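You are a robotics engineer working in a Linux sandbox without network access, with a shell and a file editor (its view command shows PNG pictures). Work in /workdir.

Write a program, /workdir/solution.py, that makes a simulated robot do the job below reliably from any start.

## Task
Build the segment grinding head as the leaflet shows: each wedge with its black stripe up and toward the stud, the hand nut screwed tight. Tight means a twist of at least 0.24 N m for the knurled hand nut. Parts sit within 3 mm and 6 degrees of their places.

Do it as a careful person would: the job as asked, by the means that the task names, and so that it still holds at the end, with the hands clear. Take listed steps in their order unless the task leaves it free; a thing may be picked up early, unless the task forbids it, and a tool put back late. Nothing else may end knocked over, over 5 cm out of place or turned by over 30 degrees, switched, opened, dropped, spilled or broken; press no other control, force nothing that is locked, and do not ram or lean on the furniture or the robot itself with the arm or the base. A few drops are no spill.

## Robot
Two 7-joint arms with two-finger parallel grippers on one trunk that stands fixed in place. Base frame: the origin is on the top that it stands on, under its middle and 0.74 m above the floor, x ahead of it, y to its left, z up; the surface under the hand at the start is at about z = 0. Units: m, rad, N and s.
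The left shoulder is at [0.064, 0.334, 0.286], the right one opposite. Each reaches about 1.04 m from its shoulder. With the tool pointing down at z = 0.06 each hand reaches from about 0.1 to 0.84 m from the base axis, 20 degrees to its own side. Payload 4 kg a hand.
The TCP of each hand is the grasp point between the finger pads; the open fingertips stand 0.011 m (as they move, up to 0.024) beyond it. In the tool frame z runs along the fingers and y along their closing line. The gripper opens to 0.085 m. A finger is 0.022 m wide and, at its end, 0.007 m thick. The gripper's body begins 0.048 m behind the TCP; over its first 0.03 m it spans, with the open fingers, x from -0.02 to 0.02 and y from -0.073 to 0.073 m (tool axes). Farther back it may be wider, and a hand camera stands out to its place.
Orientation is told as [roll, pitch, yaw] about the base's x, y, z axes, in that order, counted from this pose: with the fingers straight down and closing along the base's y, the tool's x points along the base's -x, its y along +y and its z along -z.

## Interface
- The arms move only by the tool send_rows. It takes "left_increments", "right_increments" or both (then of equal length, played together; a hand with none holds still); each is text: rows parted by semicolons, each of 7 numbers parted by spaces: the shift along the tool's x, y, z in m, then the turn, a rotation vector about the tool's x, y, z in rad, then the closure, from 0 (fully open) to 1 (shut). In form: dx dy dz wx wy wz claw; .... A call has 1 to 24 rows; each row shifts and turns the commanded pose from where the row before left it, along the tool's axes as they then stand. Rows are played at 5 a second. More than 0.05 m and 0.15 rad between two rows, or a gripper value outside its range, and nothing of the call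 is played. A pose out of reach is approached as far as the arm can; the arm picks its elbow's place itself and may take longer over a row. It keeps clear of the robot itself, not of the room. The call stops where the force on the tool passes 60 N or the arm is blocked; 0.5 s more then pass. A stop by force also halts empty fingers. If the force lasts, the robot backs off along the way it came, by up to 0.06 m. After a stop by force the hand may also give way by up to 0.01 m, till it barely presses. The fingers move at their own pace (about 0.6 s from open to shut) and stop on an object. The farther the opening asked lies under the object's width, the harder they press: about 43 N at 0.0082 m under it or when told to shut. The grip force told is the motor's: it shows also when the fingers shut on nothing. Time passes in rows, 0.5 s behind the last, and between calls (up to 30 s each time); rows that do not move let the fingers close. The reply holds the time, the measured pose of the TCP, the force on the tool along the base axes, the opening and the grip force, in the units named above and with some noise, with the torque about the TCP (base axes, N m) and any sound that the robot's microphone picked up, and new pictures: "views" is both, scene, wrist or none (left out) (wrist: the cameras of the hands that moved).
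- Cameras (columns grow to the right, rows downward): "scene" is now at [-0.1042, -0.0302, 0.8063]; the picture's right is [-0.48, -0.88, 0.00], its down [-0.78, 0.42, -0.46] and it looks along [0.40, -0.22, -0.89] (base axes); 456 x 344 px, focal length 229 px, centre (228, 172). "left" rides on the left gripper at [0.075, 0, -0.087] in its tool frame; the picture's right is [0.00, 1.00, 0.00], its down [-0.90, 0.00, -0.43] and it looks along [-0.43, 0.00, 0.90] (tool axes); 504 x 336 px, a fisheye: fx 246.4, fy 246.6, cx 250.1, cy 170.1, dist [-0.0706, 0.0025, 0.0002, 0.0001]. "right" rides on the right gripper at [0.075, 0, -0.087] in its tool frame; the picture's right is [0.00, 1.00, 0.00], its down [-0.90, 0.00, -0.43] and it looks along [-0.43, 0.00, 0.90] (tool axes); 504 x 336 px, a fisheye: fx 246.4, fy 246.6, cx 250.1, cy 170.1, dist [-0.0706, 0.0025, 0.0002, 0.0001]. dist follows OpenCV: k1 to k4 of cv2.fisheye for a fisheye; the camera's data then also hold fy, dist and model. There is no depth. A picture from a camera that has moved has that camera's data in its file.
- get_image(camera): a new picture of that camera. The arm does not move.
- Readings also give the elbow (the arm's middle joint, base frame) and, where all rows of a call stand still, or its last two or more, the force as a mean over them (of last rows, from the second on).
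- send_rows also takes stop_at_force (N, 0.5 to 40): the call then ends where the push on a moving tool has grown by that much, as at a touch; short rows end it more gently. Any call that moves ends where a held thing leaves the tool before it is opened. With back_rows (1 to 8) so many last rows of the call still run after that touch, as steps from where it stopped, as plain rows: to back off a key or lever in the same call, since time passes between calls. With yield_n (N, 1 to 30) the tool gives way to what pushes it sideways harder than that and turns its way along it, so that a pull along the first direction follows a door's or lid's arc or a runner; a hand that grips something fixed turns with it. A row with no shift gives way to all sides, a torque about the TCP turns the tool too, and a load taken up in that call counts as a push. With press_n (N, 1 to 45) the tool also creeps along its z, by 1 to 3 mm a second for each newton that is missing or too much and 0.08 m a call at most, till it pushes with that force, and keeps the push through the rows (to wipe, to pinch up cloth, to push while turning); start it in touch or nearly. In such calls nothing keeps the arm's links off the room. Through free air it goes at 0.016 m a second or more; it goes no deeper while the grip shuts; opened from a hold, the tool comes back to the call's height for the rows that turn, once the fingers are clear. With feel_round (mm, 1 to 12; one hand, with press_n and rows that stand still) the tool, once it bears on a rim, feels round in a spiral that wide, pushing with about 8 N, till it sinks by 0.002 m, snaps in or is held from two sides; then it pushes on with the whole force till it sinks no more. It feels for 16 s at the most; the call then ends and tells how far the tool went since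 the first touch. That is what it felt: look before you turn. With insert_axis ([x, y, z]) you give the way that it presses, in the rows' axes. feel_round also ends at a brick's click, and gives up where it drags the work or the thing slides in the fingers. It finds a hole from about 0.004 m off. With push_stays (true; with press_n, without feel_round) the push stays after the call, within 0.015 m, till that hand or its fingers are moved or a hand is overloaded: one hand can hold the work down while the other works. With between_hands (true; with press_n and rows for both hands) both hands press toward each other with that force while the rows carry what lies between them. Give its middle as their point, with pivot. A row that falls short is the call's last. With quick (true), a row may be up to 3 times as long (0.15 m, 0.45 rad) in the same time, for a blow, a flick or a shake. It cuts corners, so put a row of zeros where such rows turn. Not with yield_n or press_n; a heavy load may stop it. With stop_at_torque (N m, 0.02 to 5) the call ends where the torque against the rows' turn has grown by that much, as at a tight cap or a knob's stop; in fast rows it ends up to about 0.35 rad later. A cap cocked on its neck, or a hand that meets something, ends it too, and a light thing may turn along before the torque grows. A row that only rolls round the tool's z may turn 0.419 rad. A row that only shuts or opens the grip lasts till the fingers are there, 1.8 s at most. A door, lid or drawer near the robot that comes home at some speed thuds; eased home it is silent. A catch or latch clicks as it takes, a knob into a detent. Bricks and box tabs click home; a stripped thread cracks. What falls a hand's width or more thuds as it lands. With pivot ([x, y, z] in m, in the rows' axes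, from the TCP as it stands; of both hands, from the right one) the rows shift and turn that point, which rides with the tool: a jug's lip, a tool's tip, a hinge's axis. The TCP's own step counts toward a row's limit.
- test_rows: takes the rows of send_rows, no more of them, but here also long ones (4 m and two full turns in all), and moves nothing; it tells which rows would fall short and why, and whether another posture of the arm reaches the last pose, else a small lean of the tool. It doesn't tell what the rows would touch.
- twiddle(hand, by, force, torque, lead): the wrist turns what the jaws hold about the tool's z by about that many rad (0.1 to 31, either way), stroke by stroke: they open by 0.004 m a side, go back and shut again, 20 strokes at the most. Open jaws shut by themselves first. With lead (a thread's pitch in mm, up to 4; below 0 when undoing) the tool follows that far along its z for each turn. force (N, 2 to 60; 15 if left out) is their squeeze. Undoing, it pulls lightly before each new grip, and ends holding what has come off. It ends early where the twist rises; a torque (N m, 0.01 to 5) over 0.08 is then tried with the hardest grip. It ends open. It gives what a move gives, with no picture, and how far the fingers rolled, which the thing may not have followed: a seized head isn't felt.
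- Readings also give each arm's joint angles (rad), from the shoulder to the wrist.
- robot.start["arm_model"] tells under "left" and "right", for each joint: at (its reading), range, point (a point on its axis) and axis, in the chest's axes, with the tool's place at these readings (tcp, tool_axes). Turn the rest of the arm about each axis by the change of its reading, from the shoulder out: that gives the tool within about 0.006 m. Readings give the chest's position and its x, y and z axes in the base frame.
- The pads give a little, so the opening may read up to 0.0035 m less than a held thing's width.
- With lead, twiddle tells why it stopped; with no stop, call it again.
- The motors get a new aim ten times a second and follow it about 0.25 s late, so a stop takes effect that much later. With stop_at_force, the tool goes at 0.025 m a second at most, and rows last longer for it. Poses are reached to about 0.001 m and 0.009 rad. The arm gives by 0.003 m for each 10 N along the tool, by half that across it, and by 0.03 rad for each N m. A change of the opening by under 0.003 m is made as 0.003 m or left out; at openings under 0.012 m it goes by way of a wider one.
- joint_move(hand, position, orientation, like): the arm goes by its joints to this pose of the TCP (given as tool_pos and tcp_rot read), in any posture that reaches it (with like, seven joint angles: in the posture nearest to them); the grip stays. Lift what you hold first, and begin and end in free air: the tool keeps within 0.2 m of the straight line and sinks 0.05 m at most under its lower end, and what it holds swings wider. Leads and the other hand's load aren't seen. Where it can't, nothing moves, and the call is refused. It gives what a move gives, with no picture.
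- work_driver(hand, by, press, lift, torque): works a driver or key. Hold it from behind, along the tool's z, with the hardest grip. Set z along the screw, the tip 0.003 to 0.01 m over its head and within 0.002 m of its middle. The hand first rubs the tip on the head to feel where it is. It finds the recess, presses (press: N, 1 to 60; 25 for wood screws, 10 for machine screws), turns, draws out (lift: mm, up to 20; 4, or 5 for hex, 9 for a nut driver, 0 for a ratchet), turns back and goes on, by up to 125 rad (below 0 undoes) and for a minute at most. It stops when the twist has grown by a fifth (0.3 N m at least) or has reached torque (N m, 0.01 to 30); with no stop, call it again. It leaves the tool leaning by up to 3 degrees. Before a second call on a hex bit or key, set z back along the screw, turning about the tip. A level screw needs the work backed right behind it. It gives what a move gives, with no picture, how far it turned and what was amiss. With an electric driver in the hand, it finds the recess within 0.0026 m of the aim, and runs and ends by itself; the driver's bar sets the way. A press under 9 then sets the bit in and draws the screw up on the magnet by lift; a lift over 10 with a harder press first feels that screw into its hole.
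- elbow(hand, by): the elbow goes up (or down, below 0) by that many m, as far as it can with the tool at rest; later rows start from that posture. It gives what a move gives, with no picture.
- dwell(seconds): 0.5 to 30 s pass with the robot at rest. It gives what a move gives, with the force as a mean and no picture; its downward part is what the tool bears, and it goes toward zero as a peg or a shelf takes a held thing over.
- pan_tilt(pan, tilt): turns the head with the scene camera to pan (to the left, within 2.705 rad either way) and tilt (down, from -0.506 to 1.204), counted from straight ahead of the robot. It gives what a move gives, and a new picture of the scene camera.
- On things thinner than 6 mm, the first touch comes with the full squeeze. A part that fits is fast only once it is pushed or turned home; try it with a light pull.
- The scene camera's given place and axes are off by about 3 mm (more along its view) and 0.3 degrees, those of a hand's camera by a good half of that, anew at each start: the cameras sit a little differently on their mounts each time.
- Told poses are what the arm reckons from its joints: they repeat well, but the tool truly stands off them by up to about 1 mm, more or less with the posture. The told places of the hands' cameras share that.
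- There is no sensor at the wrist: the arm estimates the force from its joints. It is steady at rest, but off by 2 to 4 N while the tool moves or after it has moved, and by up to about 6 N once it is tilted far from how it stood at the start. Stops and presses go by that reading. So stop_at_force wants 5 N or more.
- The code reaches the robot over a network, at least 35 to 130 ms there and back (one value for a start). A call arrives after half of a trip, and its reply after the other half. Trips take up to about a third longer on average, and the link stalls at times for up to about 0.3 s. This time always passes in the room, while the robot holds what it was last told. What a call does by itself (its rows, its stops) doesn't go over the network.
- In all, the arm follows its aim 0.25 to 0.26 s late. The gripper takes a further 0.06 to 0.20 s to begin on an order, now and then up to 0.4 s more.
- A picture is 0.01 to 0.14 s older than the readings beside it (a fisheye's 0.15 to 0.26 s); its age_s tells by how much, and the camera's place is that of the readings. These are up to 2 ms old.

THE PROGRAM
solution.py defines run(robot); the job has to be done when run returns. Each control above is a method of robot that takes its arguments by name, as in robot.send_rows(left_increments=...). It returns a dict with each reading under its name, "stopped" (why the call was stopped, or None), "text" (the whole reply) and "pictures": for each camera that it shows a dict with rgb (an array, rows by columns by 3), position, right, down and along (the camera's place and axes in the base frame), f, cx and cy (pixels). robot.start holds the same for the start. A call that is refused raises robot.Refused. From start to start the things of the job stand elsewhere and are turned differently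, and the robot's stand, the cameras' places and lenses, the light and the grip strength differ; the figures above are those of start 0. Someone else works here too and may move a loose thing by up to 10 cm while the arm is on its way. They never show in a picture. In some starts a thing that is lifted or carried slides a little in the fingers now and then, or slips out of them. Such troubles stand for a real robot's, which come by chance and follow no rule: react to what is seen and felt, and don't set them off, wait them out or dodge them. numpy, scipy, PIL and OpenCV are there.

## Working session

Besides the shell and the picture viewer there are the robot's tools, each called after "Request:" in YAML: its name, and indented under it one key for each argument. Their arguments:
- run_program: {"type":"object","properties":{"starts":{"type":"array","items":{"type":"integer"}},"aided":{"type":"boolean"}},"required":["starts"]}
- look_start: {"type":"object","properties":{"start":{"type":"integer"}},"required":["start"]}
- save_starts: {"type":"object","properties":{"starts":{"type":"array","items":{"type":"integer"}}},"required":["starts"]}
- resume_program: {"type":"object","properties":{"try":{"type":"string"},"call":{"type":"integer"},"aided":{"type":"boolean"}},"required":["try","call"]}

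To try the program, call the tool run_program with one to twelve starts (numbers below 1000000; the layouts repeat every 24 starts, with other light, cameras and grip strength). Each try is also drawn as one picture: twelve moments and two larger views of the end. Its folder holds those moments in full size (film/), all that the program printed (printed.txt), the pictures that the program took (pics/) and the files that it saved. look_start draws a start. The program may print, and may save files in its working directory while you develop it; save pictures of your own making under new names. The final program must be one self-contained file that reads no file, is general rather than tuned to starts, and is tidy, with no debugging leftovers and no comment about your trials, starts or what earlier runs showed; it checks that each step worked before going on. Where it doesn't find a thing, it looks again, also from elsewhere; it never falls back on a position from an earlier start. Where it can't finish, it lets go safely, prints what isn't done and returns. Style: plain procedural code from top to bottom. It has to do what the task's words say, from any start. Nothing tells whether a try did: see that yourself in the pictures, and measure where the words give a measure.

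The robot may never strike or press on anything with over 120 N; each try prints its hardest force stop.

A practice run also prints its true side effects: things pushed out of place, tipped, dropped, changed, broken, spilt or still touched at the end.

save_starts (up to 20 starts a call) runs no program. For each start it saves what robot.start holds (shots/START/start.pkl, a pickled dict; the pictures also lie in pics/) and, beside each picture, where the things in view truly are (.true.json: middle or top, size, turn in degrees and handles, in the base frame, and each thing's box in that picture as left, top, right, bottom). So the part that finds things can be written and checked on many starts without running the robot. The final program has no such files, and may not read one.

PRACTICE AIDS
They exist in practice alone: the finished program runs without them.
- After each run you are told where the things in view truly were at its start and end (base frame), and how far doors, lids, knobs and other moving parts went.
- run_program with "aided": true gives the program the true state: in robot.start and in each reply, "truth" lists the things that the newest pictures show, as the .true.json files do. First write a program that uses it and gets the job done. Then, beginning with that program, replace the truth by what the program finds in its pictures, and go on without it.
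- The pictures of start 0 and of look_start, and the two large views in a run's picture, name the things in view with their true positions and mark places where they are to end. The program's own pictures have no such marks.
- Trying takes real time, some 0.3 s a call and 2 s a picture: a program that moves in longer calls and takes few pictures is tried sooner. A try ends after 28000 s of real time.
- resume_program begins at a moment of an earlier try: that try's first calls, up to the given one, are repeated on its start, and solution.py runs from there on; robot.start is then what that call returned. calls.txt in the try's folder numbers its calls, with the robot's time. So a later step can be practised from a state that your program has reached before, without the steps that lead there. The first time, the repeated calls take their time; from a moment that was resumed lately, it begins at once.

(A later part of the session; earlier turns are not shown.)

```bash
cd /workdir; cat src/b_move.py; cat src/c_see.py
```

```text
# ---------------------------------------------------------------- what stands in the room

def backdrop_solids():
    """The wall, the leaflets and the neighbouring job's things."""
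    bench = WORLD["bench"]
    solids = [box(bench @ pose([0.89, 0, 0.5]), [1, 4, 3]),
              box(bench @ pose([0.05, 0.985, 0.025]), [0.4, 1.0, 0.05]),
              box(bench @ pose([0.05, 1.04, 0.06]), [0.4, 0.92, 0.12])]
    for x, y, wide in ((0.182, 0, 0.43), (0.1, 0.85, 0.54)):
        solids.append(box(bench @ pose([x, y, 0], turn(1, 0.57)) @ pose([0.1, 0, 0.155]), [0.2, wide, 0.31]))
    return solids


def head_solids():
    bench = WORLD["bench"]
    return [box(bench @ pose([0, 0, 0.005]), [0.17, 0.17, 0.012]),
            cylinder(bench @ pose([0, 0, HEAD_TOP / 2]), HEAD_RADIUS, HEAD_TOP),
            cylinder(bench @ pose([0, 0, STUD_TOP / 2]), STUD_RADIUS, STUD_TOP)]


def bench_solids():
    return backdrop_solids() + head_solids()


def forget(part, point):
    """Marks a part as missing; it was last known near the point."""
    part.update(pose=None, place=None, last=point * [1, 1, 0])


def solids_for(parts):
    return [solid for part in parts if part["pose"] is not None for solid in solids_of(part["kind"], part["pose"])]


def part_solids(leave_out=()):
    return solids_for(part for part in WORLD["parts"] if not any(part is p for p in leave_out))


def obstacles(hand, leave_out=()):
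    table = box(pose([0, 0, WORLD["floor"] - 0.5]), [4, 4, 1])
    parked = [] if LINK["busy"] == other(hand) else arm_solids(other(hand))
    return [table] + trunk_solids() + bench_solids() + part_solids(leave_out) + parked


def load_balls(hand):
    """The hand and what it holds, as balls in the tool frame."""
    arm = ARMS[hand]
    balls = hand_balls(OPEN if arm["part"] is None else width(hand))
    if arm["part"] is None:
        return np.vstack([balls, hand_balls(arm["opening"])])
    corners = carry(arm["grip"], KINDS[arm["part"]["kind"]]["skin"])
    return np.vstack([balls, np.c_[corners, np.full(len(corners), 0.003)]])


def hand_gap(T, balls, solids):
    return clearance(carry(T, balls[:, :3]), balls[:, 3], solids)


# ---------------------------------------------------------------- moving

def note(reply, hand):
    """Keeps a reply's readings. Tells whether the hand got where it was sent."""
    LINK["now"] = reply
    off, turned = difference(ARMS[hand]["aim"], tool(hand))
    arrived = reply["stopped"] is None and off < 0.003 and turned < 0.02
    if reply["stopped"] is not None or "as far as the arm can" in reply["text"]:
        ARMS[hand]["aim"] = tool(hand)
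    if ARMS[hand]["part"] is not None and width(hand) < 0.004:
        forget(ARMS[hand]["part"], tool(hand)[:3, 3])
        ARMS[hand]["part"] = None
    return arrived


def rows_for(hand, poses):
    steps = inverse(np.concatenate([ARMS[hand]["aim"][None], poses[:-1]])) @ poses
    rows = np.c_[steps[:, :3, 3], Rotation.from_matrix(steps[:, :3, :3]).as_rotvec(),
                 np.full(len(poses), np.clip(1 - ARMS[hand]["opening"] / OPEN, 0, 1))]
    return {hand + "_increments": "; ".join(" ".join(f"{v:.6f}" for v in row) for row in rows)}


def line(A, B, step=0.04):
    """Poses on the straight way from A to B, without A."""
    off, turned = difference(A, B)
    count = int(max(off / step, turned / 0.13)) + 1
    share = np.arange(1, count + 1)[:, None] / count
    vector = Rotation.from_matrix(A[:3, :3].T @ B[:3, :3]).as_rotvec()
    return pose(A[:3, 3] + share * (B[:3, 3] - A[:3, 3]), A[:3, :3] @ spin(share * vector))


def in_reach(hand, poses):
    """Asks the robot whether it can follow these poses from where it stands."""
    some = poses[np.unique(np.linspace(0, len(poses) - 1, 24).round().astype(int))]
    try:
        return LINK["robot"].test_rows(**rows_for(hand, some))["text"].startswith("every row is in reach")
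    except LINK["robot"].Refused:
        return False


def follow(hand, poses, **options):
    for first in range(0, len(poses), 24):
        rows = rows_for(hand, poses[first:first + 24])
        ARMS[hand]["aim"] = poses[first:first + 24][-1]
        reply = LINK["robot"].send_rows(**rows, **options)
        arrived = note(reply, hand)
        if "left the tool" in (reply["stopped"] or ""):
            note(LINK["robot"].dwell(seconds=1.5), hand)
        if reply["stopped"] is not None or "as far as the arm can" in reply["text"]:
            return False
    return arrived


def move(hand, T, step=0.04, **options):
    return follow(hand, line(ARMS[hand]["aim"], T, step), **options)


def steer(hand, T, **options):
    """Moves to T, making up for how far the tool now stands off its aim."""
    lag = inverse(tool(hand)) @ ARMS[hand]["aim"]
    off, turned = difference(lag, np.eye(4))
    return move(hand, T @ lag if off < 0.003 and turned < 0.02 else T, **options)


def rest(hand, rows=1, **options):
    follow(hand, np.array([ARMS[hand]["aim"]] * rows), **options)


def set_opening(hand, opening):
    ARMS[hand]["opening"] = opening
    rest(hand)


def swing_joints(hand, T, q):
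    angles = Rotation.from_matrix(T[:3, :3] @ DOWN).as_euler("xyz")
    try:
        reply = LINK["robot"].joint_move(hand=hand, position=T[:3, 3].tolist(), orientation=angles.tolist(), like=q.tolist())
    except LINK["robot"].Refused:
        return False
    ARMS[hand]["aim"] = T
    return note(reply, hand)


def polar(hand, T):
    """A tool pose seen from the arm's pedestal: bearing, radius, height, lean (2) and roll."""
    x, y = T[:2, 3] - ARMS[hand]["shoulder"][:2]
    R = turn(2, -np.arctan2(y, x)) @ T[:3, :3] @ DOWN
    lean = lean_of(R[:, 2])
    rolled = spin(-lean) @ R
    return np.array([np.arctan2(y, x), np.hypot(x, y), T[2, 3], *lean[:2], np.arctan2(rolled[1, 0], rolled[0, 0])])


def from_polar(hand, values):
    bearing, radius, height, lean_x, lean_y, roll = np.moveaxis(values, -1, 0)
    foot = ARMS[hand]["shoulder"]
    p = np.stack([foot[0] + radius * np.cos(bearing), foot[1] + radius * np.sin(bearing), height], -1)
    return pose(p, turn(2, bearing) @ spin(np.stack([lean_x, lean_y, 0 * roll], -1)) @ turn(2, roll) @ DOWN)


def winding(hand, q):
    """How far the wrist is wound up, counted like the roll of polar."""
    q = q * ARMS[hand]["signs"]
    return -(q[..., 4] + q[..., 6])


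def path_is_free(gaps):
    """A way may begin and end near things, but has to keep well off them in between."""
    share = np.linspace(0, 1, gaps.shape[-1])
    ends = np.minimum(gaps[..., :1] + 0.1 * share, gaps[..., -1:] + 0.1 * (1 - share)) - 0.002
    return (gaps >= np.minimum(ends, 0.025)).all(-1)


def arcs(hand, T, q):
    """Free ways to a pose that curve round the arm's pedestal, the shortest first."""
    now = joints(hand)
    a, b = polar(hand, ARMS[hand]["aim"]), polar(hand, T)
    wound = winding(hand, q) - winding(hand, now)
    b[5] = a[5] + wound + wrap(b[5] - a[5] - wound)
    share = np.linspace(0, 1, 41)[:, None]
    swivel = swivel_of(hand, now) + share[:, 0] * (swivel_of(hand, q) - swivel_of(hand, now))
    balls, solids = load_balls(hand), obstacles(hand)
    bulges = grid([0, 0.07, -0.07, 0.15, -0.15], [0, 0.04, 0.09, 0.16, 0.25])
    for out, up in bulges[np.argsort(norm(bulges * [1.5, 1]))]:
        values = a + share * (b - a) + np.sin(np.pi * share) ** 0.7 * [0, out, up, 0, 0, 0]
        poses = from_polar(hand, values)
        angles = backward(hand, poses, swivel)
        bend = angles[3:-3, 3]
        if bend.max() > 2.52 or bend.min() < 0.2 or values[:, 1].min() < 0.05:
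            continue
        if path_is_free(hand_gap(poses, balls, solids)) and path_is_free(arm_gap(hand, angles, solids)):
            off, turned = difference(poses[:-1], poses[1:])
            rows = np.r_[0, np.cumsum(np.maximum(off / 0.045, turned / 0.135) + 1e-6)]
            at = np.linspace(0, rows[-1], int(rows[-1]) + 2)[1:]
            yield from_polar(hand, np.stack([np.interp(at, rows, column) for column in values.T], -1))


def joint_way(hand, T, q):
    """Goes to a posture by the joints, straight or by way of one other posture."""
    now, balls, solids = joints(hand), load_balls(hand), obstacles(hand)
    share = np.linspace(0, 1, 16)[:, None]
    detours = np.random.default_rng(0).normal(size=(150, 7)) * np.linspace(0, 1, 150)[:, None] * [0.7, 0.5, 0.5, 0.7, 0.4, 0.6, 0]
    for detour in detours:
        via = (now + q) / 2 + detour
        angles = np.vstack([now + share * (via - now), via + share[1:] * (q - via)])
        if not within_limits(hand, via, 0):
            continue
        if path_is_free(hand_gap(forward(hand, angles)[1], balls, solids)) and path_is_free(arm_gap(hand, angles, solids)):
            if np.abs(q - now).max() < 1 and not detour.any() or swing_joints(hand, forward(hand, via)[1], via):
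                return swing_joints(hand, T, q)
    return False


def travel(hand, T, q):
    """Takes the hand through free air to the pose T, in about the posture q."""
    load = ARMS[hand]["part"]
    for tried, poses in enumerate(arcs(hand, T, q)):
        if in_reach(hand, poses):
            follow(hand, poses)
            break
        if tried == 2:
            break
    if ARMS[hand]["part"] is not load:
        return False
    now = joints(hand)
    off, turned = difference(tool(hand), T)
    if off < 0.004 and turned < 0.03:
        if abs(swivel_of(hand, now) - swivel_of(hand, q)) < 0.35 and np.abs(now - q)[4:].max() < 0.9:
            return True
    return joint_way(hand, T, q)


SWIVELS = np.array([0, 0.3, -0.3, 0.6, -0.6, 0.95, -0.95])


def posture_for(hand, T, solids):
    """For tool poses in runs (runs x steps): the posture at each run's first pose, and its cost."""
    q = backward(hand, T[:, None], SWIVELS[:, None])
    fine = within_limits(hand, q).all(-1) & (np.abs(q[..., 5]).min(-1) > 0.15)
    fine &= np.abs(q[..., 4:] - q[..., :1, 4:]).max((-1, -2)) < 1.2
    if fine.any():
        fine[fine] = arm_gap(hand, q[fine], solids).min(-1) > 0.008
    strain = np.clip(0.45 - np.abs(q[..., 5]), 0, 1) * 3 + np.clip(q[..., 3] - 2.4, 0, 1) * 6 + np.clip(0.7 - q[..., 3], 0, 1) * 2
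    cost = np.where(fine, np.abs(SWIVELS) + strain.max(-1), np.inf)
    best = cost.argmin(1)
    return q[np.arange(len(T)), best, 0], cost.min(1)


def effort(hand, T, q):
    """About how many seconds it takes to get to these poses and postures."""
    off = norm(T[..., :3, 3] - tool(hand)[:3, 3])
    return 4 * off + 1.4 * np.abs(q - joints(hand))[..., 4:].max(-1)


def go_to_best(hand, poses, costs, gap=0.02, limit=np.inf):
    """Goes to the cheapest of these poses that is free and in reach."""
    balls, solids = load_balls(hand), obstacles(hand)
    order = np.argsort(costs)
    order = order[costs[order] < limit]
    for first in range(0, len(order), 250):
        some = order[first:first + 250]
        some = some[hand_gap(poses[some], balls, solids) > gap]
        if len(some):
            q, strain = posture_for(hand, poses[some, None], solids)
            total = costs[some] + strain + 0.1 * effort(hand, poses[some], q)
            for i in np.argsort(total)[:3]:
                if np.isfinite(total[i]) and travel(hand, poses[some[i]], q[i]):
                    return True
    return False


def park(hand):
    """Takes an arm up and aside, out of the other's way."""
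    side = np.sign(ARMS[hand]["shoulder"][1])
    values = grid(side * np.arange(1.3, 3.1, 0.25), [0.33, 0.28], [0.36], [0], [0], np.arange(-3, 3.2, 0.5))
    return go_to_best(hand, from_polar(hand, values), np.abs(side * values[:, 0] - 1.7), gap=0.04)


def take_turn(hand):
    if LINK["busy"] != hand:
        park(other(hand))
        LINK["busy"] = hand


# ---------------------------------------------------------------- pictures

HALF_PIXEL = 0.6


def grey_of(rgb):
    """The colour that grey things have in a picture."""
    pixels = rgb[::3, ::3].reshape(-1, 3).astype(float)
    pixels = pixels[(pixels.sum(1) > 180) & (pixels.max(1) < 245)]
    shares = pixels / pixels.mean(1, keepdims=True)
    grey = np.median(shares, 0)
    for _ in range(3):
        off = np.abs(shares - grey).sum(1)
        grey = np.median(shares[off <= np.quantile(off, 0.5)], 0)
    return grey


def pixel_rays(raw):
    rows, columns = np.indices(raw["rgb"].shape[:2])
    x, y = (columns + HALF_PIXEL - raw["cx"]) / raw["f"], (rows + HALF_PIXEL - raw["cy"]) / raw.get("fy", raw["f"])
    radius = np.hypot(x, y) + 1e-9
    angle = np.arctan(radius)
    if raw.get("model") == "fisheye":
        for _ in range(12):
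            angle = radius / np.polyval([*raw["dist"][::-1], 1], angle ** 2)
    return np.stack([x / radius * np.sin(angle), y / radius * np.sin(angle), np.cos(angle)], -1)


def sort_colours(rgb):
    """Masks of the pixels that could show each material."""
    log = np.log(rgb + 4)
    red, yellow, light = log[..., 0] - log[..., 1], log[..., 1] - log[..., 2], log.mean(-1)
    usual = cv2.medianBlur(np.clip(rgb, 0, 255).astype(np.uint8), 61)
    brighter, lit = light - np.log(usual + 4.0).mean(-1), rgb.max(-1) > 22
    plain = (np.abs(red) < 0.11) & (np.abs(yellow) < 0.22)
    cream = plain & (yellow > 0.9 * red) & (yellow + 0.15 * np.maximum(brighter, -0.1) > 0.06)
    return {"pink": lit & (red > 0.15) & (np.abs(yellow) < 0.5 * red),
            "wood": lit & (red > 0.11) & (yellow > 0.7 * red) & (yellow < 2.1 * red),
            "brass": lit & (yellow > 0.22) & (yellow > 2.0 * red) & (red > -0.12),
            "blue": lit & (red < -0.18) & (yellow < -0.1),
            "cream": ndimage.binary_fill_holes(ndimage.binary_opening(cream, np.ones((3, 3)))),
            "black": (np.abs(red) < 0.2) & (np.abs(yellow) < 0.22) & (brighter < -0.25),
            "grey": plain}


def develop(camera, raw):
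    """A picture with its colours balanced and sorted, and with where the robot stood."""
    if camera not in CAMERAS:
        CAMERAS[camera] = {"greys": [], "mount": np.eye(4), "rays": pixel_rays(raw)}
    lens = CAMERAS[camera]
    if len(lens["greys"]) < 5:
        lens["greys"].append(grey_of(raw["rgb"]))
    rgb = (raw["rgb"] / np.median(lens["greys"], 0)).astype(np.float32)
    soft = cv2.GaussianBlur(rgb, (0, 0), 0.7)
    axes = np.stack([raw["right"], raw["down"], raw["along"]], 1)
    view = {"camera": camera, "told": pose(raw["position"], Rotation.from_matrix(axes).as_matrix()), "rgb": soft,
            "colours": sort_colours(soft),
            "focal": np.array([raw["f"], raw.get("fy", raw["f"])]), "centre": np.array([raw["cx"], raw["cy"]]) - HALF_PIXEL,
            "dist": raw["dist"] if raw.get("model") == "fisheye" else None,
            "arms": [s for hand in HANDS for s in arm_solids(hand)[:2 if hand == camera else 4]],
            "clear": np.ones(soft.shape[:2], bool)}
    if camera in HANDS:
        view.update(tool=tool(camera), posture=joints(camera))
        view["clear"] = (lens["rays"][..., 2] > 0.56) & ~finger_mask(view, width(camera))
    return view


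def camera_pose(view):
    return view["told"] @ CAMERAS[view["camera"]]["mount"]


def project(view, points, camera=None):
    camera = camera_pose(view) if camera is None else camera
    local = (points - camera[:3, 3]) @ camera[:3, :3]
    radius = np.hypot(local[..., 0], local[..., 1]) + 1e-12
    angle = np.arctan2(radius, local[..., 2])
    if view["dist"] is None:
        out = np.tan(np.minimum(angle, 1.5))
    else:
        out = angle * np.polyval([*view["dist"][::-1], 1], np.minimum(angle, 1.5) ** 2)
    return view["centre"] + view["focal"] * local[..., :2] * (out / radius)[..., None]


def sample(image, pixels, smooth=cv2.INTER_LINEAR):
    """An image's values at any array of pixel positions; zero outside it."""
    flat = pixels.reshape(-1, 2).astype(np.float32)
    padded = np.resize(flat, (-(-len(flat) // 1000), 1000, 2))
    values = cv2.remap(image.astype(np.float32, copy=False), padded, None, smooth)
    return values.reshape((-1,) + image.shape[2:])[:len(flat)].reshape(pixels.shape[:-1] + image.shape[2:])


def paint(mask, pixels, value=1):
    hull = cv2.convexHull(np.clip(pixels * 16, -1e5, 1e5).round().astype(np.int32))
    cv2.fillConvexPoly(mask, hull, value, cv2.LINE_8, 4)


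def finger_mask(view, opening):
    """The pixels that a hand's own gripper covers."""
    mask = np.zeros(view["rgb"].shape[:2], np.uint8)
    side, tip = opening / 2, tip_length(opening)
    finger = [grid([-0.012, 0.012], [side - 0.0005, side + 0.009], [tip + 0.001, tip - 0.02, tip - 0.04]),
              np.vstack([grid([-0.015, 0.015], [side, side + 0.014], [tip - 0.005]) * [0.5, 1, 1],
                         grid([-0.015, 0.015], [side - 0.001, side + 0.016], [tip - 0.038])]),
              np.vstack([grid([-0.021, 0.021], [side - 0.001, side + 0.018], [tip - 0.04]),
                         grid([-0.021, 0.021], [side + 0.036], [tip - 0.047]),
                         grid([-0.021, 0.021], [0.005, 0.04, 0.075], [-0.085])]),
              grid([-0.021, 0.021], [0, 0.015, 0.03], [-0.046, -0.09])]
    for corners in finger:
        for mirror in ([1, 1, 1], [1, -1, 1]):
            paint(mask, project(view, carry(view["tool"], corners * mirror)))
    return cv2.dilate(mask, np.ones((5, 5), np.uint8)) > 0


def free_range(origin, rays, solids):
    """How far each ray runs before it meets one of the solids."""
    ranges = np.full(rays.shape[:-1], 9.0)
    for solid in solids:
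        centre, size = solid[0][:3, 3] - origin, norm(solid[1] + [solid[2], solid[2], 0])
        toward_it = rays @ centre > (np.sqrt(centre @ centre - size ** 2) if norm(centre) > size else -9)
        if toward_it.any():
            ranges[toward_it] = np.minimum(ranges[toward_it], ray_range(solid, origin, rays[toward_it]))
    return ranges


def unhidden(view, points, solids, slack=0.003):
    """Which points lie in the picture with none of the solids in front of them."""
    origin = camera_pose(view)[:3, 3]
    ranges = norm(points - origin)
    seen = sample(view["clear"], project(view, points)) > 0.99
    return seen & (free_range(origin, (points - origin) / ranges[..., None], solids) > ranges - slack)


def snap(camera):
    """A new picture, taken with the arm at rest."""
    if camera in HANDS:
        rest(camera)
    return develop(camera, LINK["robot"].get_image(camera=camera)["pictures"][camera])


def view_poses(target, ranges):
    """Tool poses that show a point in the free part of the hand's picture, and their lines of sight."""
    leans = np.vstack([[0, 0, 0]] + [lean * turn(2, np.arange(8) * np.pi / 4)[:, 0] for lean in (0.22, 0.45, 0.75)])
    R = (spin(leans)[:, None] @ turn(2, np.arange(18) * np.pi / 9) @ DOWN).reshape(-1, 3, 3)
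    sight = R @ [-np.sin(0.22), 0, np.cos(0.22)]
    poses = np.concatenate([pose(target - far * sight - R @ LENS, R) for far in ranges])
    return poses, np.tile(sight, (len(ranges), 1))


def look_at(hand, target, ranges, sight=-UP, side=None, gap=0.03, leave_out=(), limit=np.inf):
    """Takes a picture of a point, along about that line of sight. None if the hand can't."""
    take_turn(hand)
    ARMS[hand]["opening"] = OPEN
    poses, sights = view_poses(target, ranges)
    costs = 3 * np.arccos(np.clip(sights @ sight, -1, 1)) + np.repeat(0.3 * np.arange(len(ranges)), len(poses) // len(ranges))
    if side is not None:
        costs += 1.5 * np.arccos(np.clip(poses[:, :3, 0] @ side, -1, 1))
    way = target - sights[:, None] * np.linspace(0.035, min(ranges), 14)[:, None]
    costs += 2.0 * (clearance(way, 0.0, obstacles(hand, leave_out)) < 0.008)
    return snap(hand) if go_to_best(hand, poses, costs, gap, limit) else None


def hands_for(point, hands=None):
    """The working hands, or the given ones; the one that gets to a point more easily first."""
    def awkward(hand):
        return abs(norm(point[:2] - ARMS[hand]["shoulder"][:2]) - 0.36) - 0.1 * (hand == LINK.get("busy"))
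    return sorted(hands or WORLD["hands"], key=awkward)
```

```bash
cd /workdir; cat src/d_shape.py
```

```text
# ---------------------------------------------------------------- the shapes of things

def ring(radius, z, count=24, centre=(0, 0)):
    """The corners of a level polygon whose sides touch a circle."""
    return [*centre, z] + radius / np.cos(np.pi / count) * turn(2, np.arange(count) * 2 * np.pi / count)[:, :, 0]


def drum(radius, low, high, count=24, chamfer=0.0008):
    return np.vstack([ring(radius - chamfer, low, count), ring(radius, low + chamfer, count),
                      ring(radius, high - chamfer, count), ring(radius - chamfer, high, count)])


def block(size):
    return grid(*[[-1, 1]] * 3) * size / 2


def chamfered(corners, chamfer):
    return np.vstack([corners - np.sign(corners) * chamfer * (1 - axis) for axis in np.eye(3)])


def edge_points(a, b, normal, beside, spacing):
    """Rows of point, tangent and the normals of the two faces that meet along the edge from a to b."""
    count = int(norm(b - a) / spacing) + 1
    points = a + (b - a) * (np.arange(count)[:, None] + 0.8) / (count + 0.6)
    return np.c_[points, np.tile(np.r_[(b - a) / norm(b - a), normal, beside], (count, 1))]


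def shape(pieces, marks=(), spacing=0.004):
    """The edges of convex pieces, and of closed outlines (corners, face's normal) that lie on them."""
    edges = []
    for corners in pieces:
        hull = ConvexHull(corners)
        for i, j in np.ndindex(hull.neighbors.shape):
            k = hull.neighbors[i, j]
            if k > i and hull.equations[i, :3] @ hull.equations[k, :3] < 0.9999:
                a, b = corners[np.delete(hull.simplices[i], j)]
                if norm(b - a) > 0.0012:
                    edges.append(edge_points(a, b, hull.equations[i, :3], hull.equations[k, :3], spacing))
    for corners, normal in marks:
        edges += [edge_points(a, b, normal, normal, spacing) for a, b in zip(corners, np.roll(corners, -1, 0))]
    return np.vstack(edges)


def head_edges():
    """The rims of the head, its pockets and its holes."""
    half = np.array([[SLOT_INNER, WEDGE_SLOT], [SLOT_MIDDLE, WEDGE_SLOT], [SLOT_MIDDLE, SEGMENT_SLOT], [SLOT_OUTER, SEGMENT_SLOT]])
    pocket = np.c_[np.vstack([half * [1, -1], half[::-1]]), np.full(8, HEAD_TOP)]
    rims = [pocket @ R.T for R in POCKETS] + [ring(HEAD_RADIUS, HEAD_TOP, 96)]
    rims += [ring(HOLE_RADIUS, HEAD_TOP, 10, (0, y)) for y in (-HOLE_PITCH, HOLE_PITCH)]
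    return shape([], [(rim, UP) for rim in rims], 0.005)


def describe(colour, pieces, solids, downs, marks=(), twins=(), spacing=0.004):
    """A kind of thing. It can rest with any of downs pointing down; turned by a twin, it looks nearly the same."""
    edges, corners = shape(pieces, marks, spacing), np.vstack(pieces)
    outline = np.vstack([corners, shape(pieces, [], spacing)[:, :3]])
    skin = [0]
    while len(skin) < 28:
        skin.append(norm(outline[:, None] - outline[skin]).min(1).argmax())
    return {"colour": colour, "edges": edges, "corners": corners, "skin": outline[skin], "solids": solids,
            "size": np.ptp(corners, axis=0), "twins": [np.eye(3), *twins],
            "rests": np.array([spin(lean_of(-np.array(down, float))).T for down in downs])}


def describe_kinds():
    here, X, Y = np.eye(4), np.array([1, 0, 0]), np.array([0, 1, 0])
    flips = [turn(axis, np.pi) for axis in range(3)]
    foot = 0.04 * np.tan(WEDGE_SLOPE) - WEDGE_HALF
    wedge = np.vstack([grid([-WEDGE_HALF, WEDGE_HALF], [-0.015, 0.015], [0.02]), grid([foot, WEDGE_HALF], [-0.015, 0.015], [-0.02])])
    stripe = grid([-0.0072, -0.0028], [-0.013, 0.013], [0.02])[[0, 1, 3, 2]]
    holes = [ring(0.006, PLATE - 0.013, 10, (x, 0)) for x in (-HOLE_PITCH, HOLE_PITCH)] + [ring(0.0065, 0.013, 12)]
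    kinds = {
        "pin": describe("grey", [np.vstack([ring(0.0046, z, 20) for z in (-0.0223, 0.0223)])], [cylinder(here, 0.005, 0.045)],
                        [-UP, X], spacing=0.007),
        "sleeve": describe("cream", [drum(0.014, -0.0065, 0.0065)], [cylinder(here, 0.014, 0.013)], [-UP, X],
                           [(ring(0.0065, z * 0.0065, 12), z * UP) for z in (1, -1)]),
        "wedge": describe("brass", [chamfered(wedge, 0.0006)], [box(here, [2 * WEDGE_HALF, 0.03, 0.04])],
                          [-UP, UP, X, Y, -Y, [-np.cos(WEDGE_SLOPE), 0, -np.sin(WEDGE_SLOPE)]], [(stripe, UP)], flips, 0.003),
        "disc": describe("blue", [drum(0.0575, -0.013, PLATE - 0.013, 48), drum(BOSS, PLATE - 0.014, 0.013)],
                         [cylinder(pose([0, 0, PLATE / 2 - 0.013]), 0.0575, PLATE), cylinder(here, BOSS, 0.026)],
                         [-UP, UP], [(hole, UP) for hole in holes], turn(2, np.arange(1, 12) * np.pi / 12)),
        "segment": describe("pink", [chamfered(block([0.018, 0.05, 0.085]), 0.0008)], [box(here, [0.018, 0.05, 0.085])], [-UP, X, Y]),
        "nut": describe("black", [drum(0.018, -0.0045, 0.01), drum(0.011, -0.01, -0.004)],
                        [cylinder(pose([0, 0, 0.0028]), 0.018, 0.0145), cylinder(here, 0.011, 0.02)], [-UP, UP, X],
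                        [(ring(0.006, -0.01, 12), -UP)], flips[:1])}
    for kind, size in (("wedge rack", [0.244, 0.112, 0.018]), ("segment rack", [0.242, 0.081, 0.018])):
        kinds[kind] = describe("wood", [block(size)], [box(here, size)], [-UP], spacing=0.008)
    return kinds


POCKETS = turn(2, np.pi / 2 + np.arange(6) * np.pi / 3)
HEAD_EDGES = head_edges()
KINDS = describe_kinds()
ROUND = ("pin", "sleeve", "disc", "nut")


def solids_of(kind, T):
    return [(T @ place, half, radius) for place, half, radius in KINDS[kind]["solids"]]


# ---------------------------------------------------------------- fitting shapes to pictures

def edge_offsets(view, pixels, normals, reach, least=3.0):
    """Along each normal: how far off the nearest strong change of colour lies, and whether there is one."""
    steps = np.arange(-reach - 0.75, reach + 0.8, 0.25)
    profile = sample(view["rgb"], pixels[:, None] + steps[:, None] * normals[:, None], cv2.INTER_CUBIC)
    slope = norm(profile[:, 4:] - profile[:, :-4]) / np.sqrt(3)
    steps = steps[2:-2]
    before, peak, after = slope[:, :-2], slope[:, 1:-1], slope[:, 2:]
    merit = np.where((peak >= before) & (peak > after) & (peak > least), np.sqrt(peak), 0)
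    merit *= np.exp(-0.5 * (steps[1:-1] / reach) ** 2)
    i, k = np.arange(len(pixels)), merit.argmax(1)
    bend = np.minimum(before[i, k] - 2 * peak[i, k] + after[i, k], -1e-6)
    return steps[k + 1] + np.clip(0.125 * (before[i, k] - after[i, k]) / bend, -0.25, 0.25), merit[i, k] > 0


def picture_normals(view, points, tangents, camera):
    pixels = project(view, points, camera)
    along = project(view, points + 1e-4 * tangents, camera) - pixels
    along /= norm(along)[:, None] + 1e-12
    return pixels, np.c_[along[:, 1], -along[:, 0]]


def shown_edges(view, edges, T, solids):
    """The edges of a shape at T that a picture should show."""
    sight = carry(inverse(T), camera_pose(view)[None, :3, 3]) - edges[:, :3]
    sight /= norm(sight)[:, None]
    a, b = (edges[:, 6:9] * sight).sum(1), (edges[:, 9:] * sight).sum(1)
    bend = (edges[:, 6:9] * edges[:, 9:]).sum(1)
    outline, inner = edges[a * b < 0], edges[(np.minimum(a, b) > 0.12) & ((bend < 0.85) | (bend > 0.9999))]
    if len(outline) and len(inner):
        apart = cKDTree(project(view, carry(T, outline[:, :3]))).query(project(view, carry(T, inner[:, :3])))[0]
        inner = inner[apart > 2.2]
    edges = np.vstack([outline, inner])
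    return edges[unhidden(view, carry(T, edges[:, :3]), solids)] if len(edges) else edges


def nudged(T, x):
    """A pose shifted and turned along its own axes."""
    return T @ pose(x[:3], spin(x[3:6]))


def refine(views, shown, placing, count, prior, reaches):
    """Finds the count numbers x for which placing(x, view), a shape's and a camera's pose, best explains the edges.

    prior(x) tells in standard deviations how far x is from what is known otherwise.
    Also gives, for each view, how well each edge point is met (0 to 1).
    """
    def misses(x):
        seen = [project(view, carry(T, points), camera) for view, points, _, _ in matches for T, camera in [placing(x, view)]]
        return np.concatenate([((p - target) * normals).sum(1) for p, (_, _, target, normals) in zip(seen, matches)] + [prior(x)])

    x = np.zeros(count)
    for reach in reaches:
        matches, found = [], []
        for view, edges in zip(views, shown):
            T, camera = placing(x, view)
            pixels, normals = picture_normals(view, carry(T, edges[:, :3]), edges[:, 3:6] @ T[:3, :3].T, camera)
            offsets, there = edge_offsets(view, pixels, normals, reach)
            matches.append((view, edges[:, :3], pixels + offsets[:, None] * normals, normals))
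            found.append(there)
        found = np.concatenate(found)
        miss = misses(x)
        slopes = np.stack([misses(x + step) - miss for step in 1e-5 * np.eye(count)], 1) / 1e-5
        step, weights = np.zeros(count), np.ones(len(miss))
        for _ in range(4):
            weights[:len(found)] = found / (1 + ((miss + slopes @ step)[:len(found)] / (0.25 * reach)) ** 2)
            step = -np.linalg.solve((slopes.T * weights) @ slopes + np.eye(count), (slopes.T * weights) @ miss)
        x = x + step
    met = found * np.exp(-((miss + slopes @ step)[:len(found)] / 0.8) ** 2)
    return x, np.split(met, np.cumsum([len(edges) for edges in shown])[:-1])


def fit_shape(views, edges, T, prior, reaches, solids=()):
    """The pose near T at which a shape meets the pictures' edges, and how well it does (0 to 1)."""
    shown = [(view, shown_edges(view, edges, T, [*view["arms"], *solids])) for view in views]
    shown = [pair for pair in shown if len(pair[1]) > 5]
    if not shown:
        return T, 0.0
    x, met = refine(*zip(*shown), lambda x, view: (nudged(T, x), camera_pose(view)), 6, lambda x: prior(nudged(T, x)), reaches)
    return nudged(T, x), np.concatenate(met).mean()


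def near(T, spread, axes=np.eye(3)):
    """A prior: the pose lies within about these spreads of T, along and about the axes."""
    def prior(found):
        R = found[:3, :3] @ T[:3, :3].T
        turned = np.array([R[2, 1] - R[1, 2], R[0, 2] - R[2, 0], R[1, 0] - R[0, 1]]) / 2
        return np.r_[(found[:3, 3] - T[:3, 3]) @ axes, turned @ axes] / spread
    return prior


# ---------------------------------------------------------------- finding the head

def top_map(view, image, frame, half, cell, height):
    """An image as it lies on a level plane; rows run along the frame's x, columns along its y."""
    x, y = (np.arange(-round(h / cell), round(h / cell) + 1) * cell for h in half)
    points = carry(frame, grid(x, y, [height]))
    return sample(image, project(view, points).reshape(len(x), len(y), 2))


def guess_benches(views):
    """Bench frames that would put the two wooden racks where the pictures show wood."""
    middle, cell, half = pose([0.3, 0, 0]), 0.01, (0.7, 1.2)
    wood = np.max([top_map(v, v["colours"]["wood"] & v["clear"], middle, half, cell, 0.015) for v in views], 0)
    wood = cv2.GaussianBlur(wood, (0, 0), 2)
    guesses = []
    for yaw in np.radians(np.arange(-80, 81, 4)):
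        local = grid(*[np.arange(-35, 36) * cell] * 2, [0]) @ turn(2, yaw)
        racks = (np.abs(local[:, 0]) < 0.125) & (np.abs(np.abs(local[:, 1]) - 0.205) < 0.045)
        score = cv2.filter2D(wood, -1, (racks / racks.sum()).reshape(71, 71), borderType=cv2.BORDER_CONSTANT)
        for i, j in np.argwhere((score == ndimage.maximum_filter(score, 21)) & (score > 0.08)):
            guesses.append((score[i, j], middle @ pose([i * cell - half[0], j * cell - half[1], 0], turn(2, yaw))))
    kept = []
    for _, bench in sorted(guesses, key=lambda guess: -guess[0]):
        if all(difference(bench, known)[0] > 0.12 for known in kept):
            kept.append(bench)
    return kept


def match_head(view, bench):
    """The frame near bench at which the head's rims best meet the picture's edges, and how well (0 to 1)."""
    cell, half = 0.001, 0.2
    grey = top_map(view, np.log(view["rgb"].mean(-1) + 20), bench, (half, half), cell, HEAD_TOP)
    slope = cv2.Sobel(grey, cv2.CV_32F, 0, 1) + 1j * cv2.Sobel(grey, cv2.CV_32F, 1, 0)
    field = slope ** 2 / (np.abs(slope) ** 2 + 0.1 ** 2)
    points, tangents = HEAD_EDGES[:, :3], HEAD_EDGES[:, 3:6]
    best = (-1, bench)
    for yaw in np.radians(np.arange(-29, 30, 2)):
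        R = turn(2, yaw)
        cells, along = np.round(points @ R.T / cell).astype(int) + 100, tangents @ R.T
        stamp = np.zeros((201, 201), complex)
        stamp[cells[:, 0], cells[:, 1]] = -(along[:, 0] + 1j * along[:, 1]) ** 2 / len(points)
        score = sum(cv2.matchTemplate(part(field).astype(np.float32), part(stamp).astype(np.float32), cv2.TM_CCORR)
                    for part in (np.real, np.imag))
        i, j = np.unravel_index(score.argmax(), score.shape)
        if score[i, j] > best[0]:
            best = (score[i, j], bench @ pose([(i + 100) * cell - half, (j + 100) * cell - half, 0], R))
    return best[1], best[0]


def calibrate(hand):
    """Pictures the head from all round, to learn its place and how the hand's camera sits on its mount."""
    views = []
    for k in range(4):
        middle = WORLD["bench"][:3, 3] + HEAD_TOP * UP
        side = turn(2, polar(hand, pose(middle))[0] + (k - 1.5) * np.pi / 2)[:, 0]
        view = look_at(hand, middle, [0.31, 0.36] if k % 2 == 0 else [0.21, 0.25, 0.3], side=side, limit=4)
        if view is None:
            continue
        if not views:
            bench, score = match_head(view, WORLD["bench"])
            if score < 0.3:
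                continue
            WORLD["bench"] = bench
        views.append(view)
    if len(views) < 2:
        return False
    bench = WORLD["bench"]
    spread = np.array([0.02, 0.02, 1e-5, 1e-5, 1e-5, 0.1, 6e-4, 6e-4, 8e-4, 5e-4, 5e-4, 5e-4])
    shown = [shown_edges(view, HEAD_EDGES, bench, []) for view in views]
    x, met = refine(views, shown, lambda x, view: (nudged(bench, x), nudged(view["told"], x[6:])), 12,
                    lambda x: x / spread, [5, 4, 3, 3, 2, 2, 1.5])
    if np.concatenate(met).mean() < 0.35:
        return False
    WORLD["bench"], CAMERAS[hand]["mount"] = nudged(bench, x), nudged(np.eye(4), x[6:])
    WORLD["views"] += views
    return True


def find_head(views):
    """Finds the head, turning the scene camera if need be, and calibrates the hands that can reach it."""
    for pan in (None, -0.7, 0.0, 0.7):
        if pan is not None:
            LINK["now"] = LINK["robot"].pan_tilt(pan=pan, tilt=1.0)
            views = [snap("scene")] + views
        matches = [match_head(views[0], bench) for bench in guess_benches(views)[:3]]
        for bench, score in sorted(matches, key=lambda match: -match[1]):
            if score > 0.25:
                WORLD["bench"] = bench
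                hands = [hand for hand in HANDS if norm(bench[:2, 3] - ARMS[hand]["shoulder"][:2]) < 0.65]
                WORLD["hands"] = [hand for hand in hands if calibrate(hand)]
                if WORLD["hands"]:
                    return True
    return False
```

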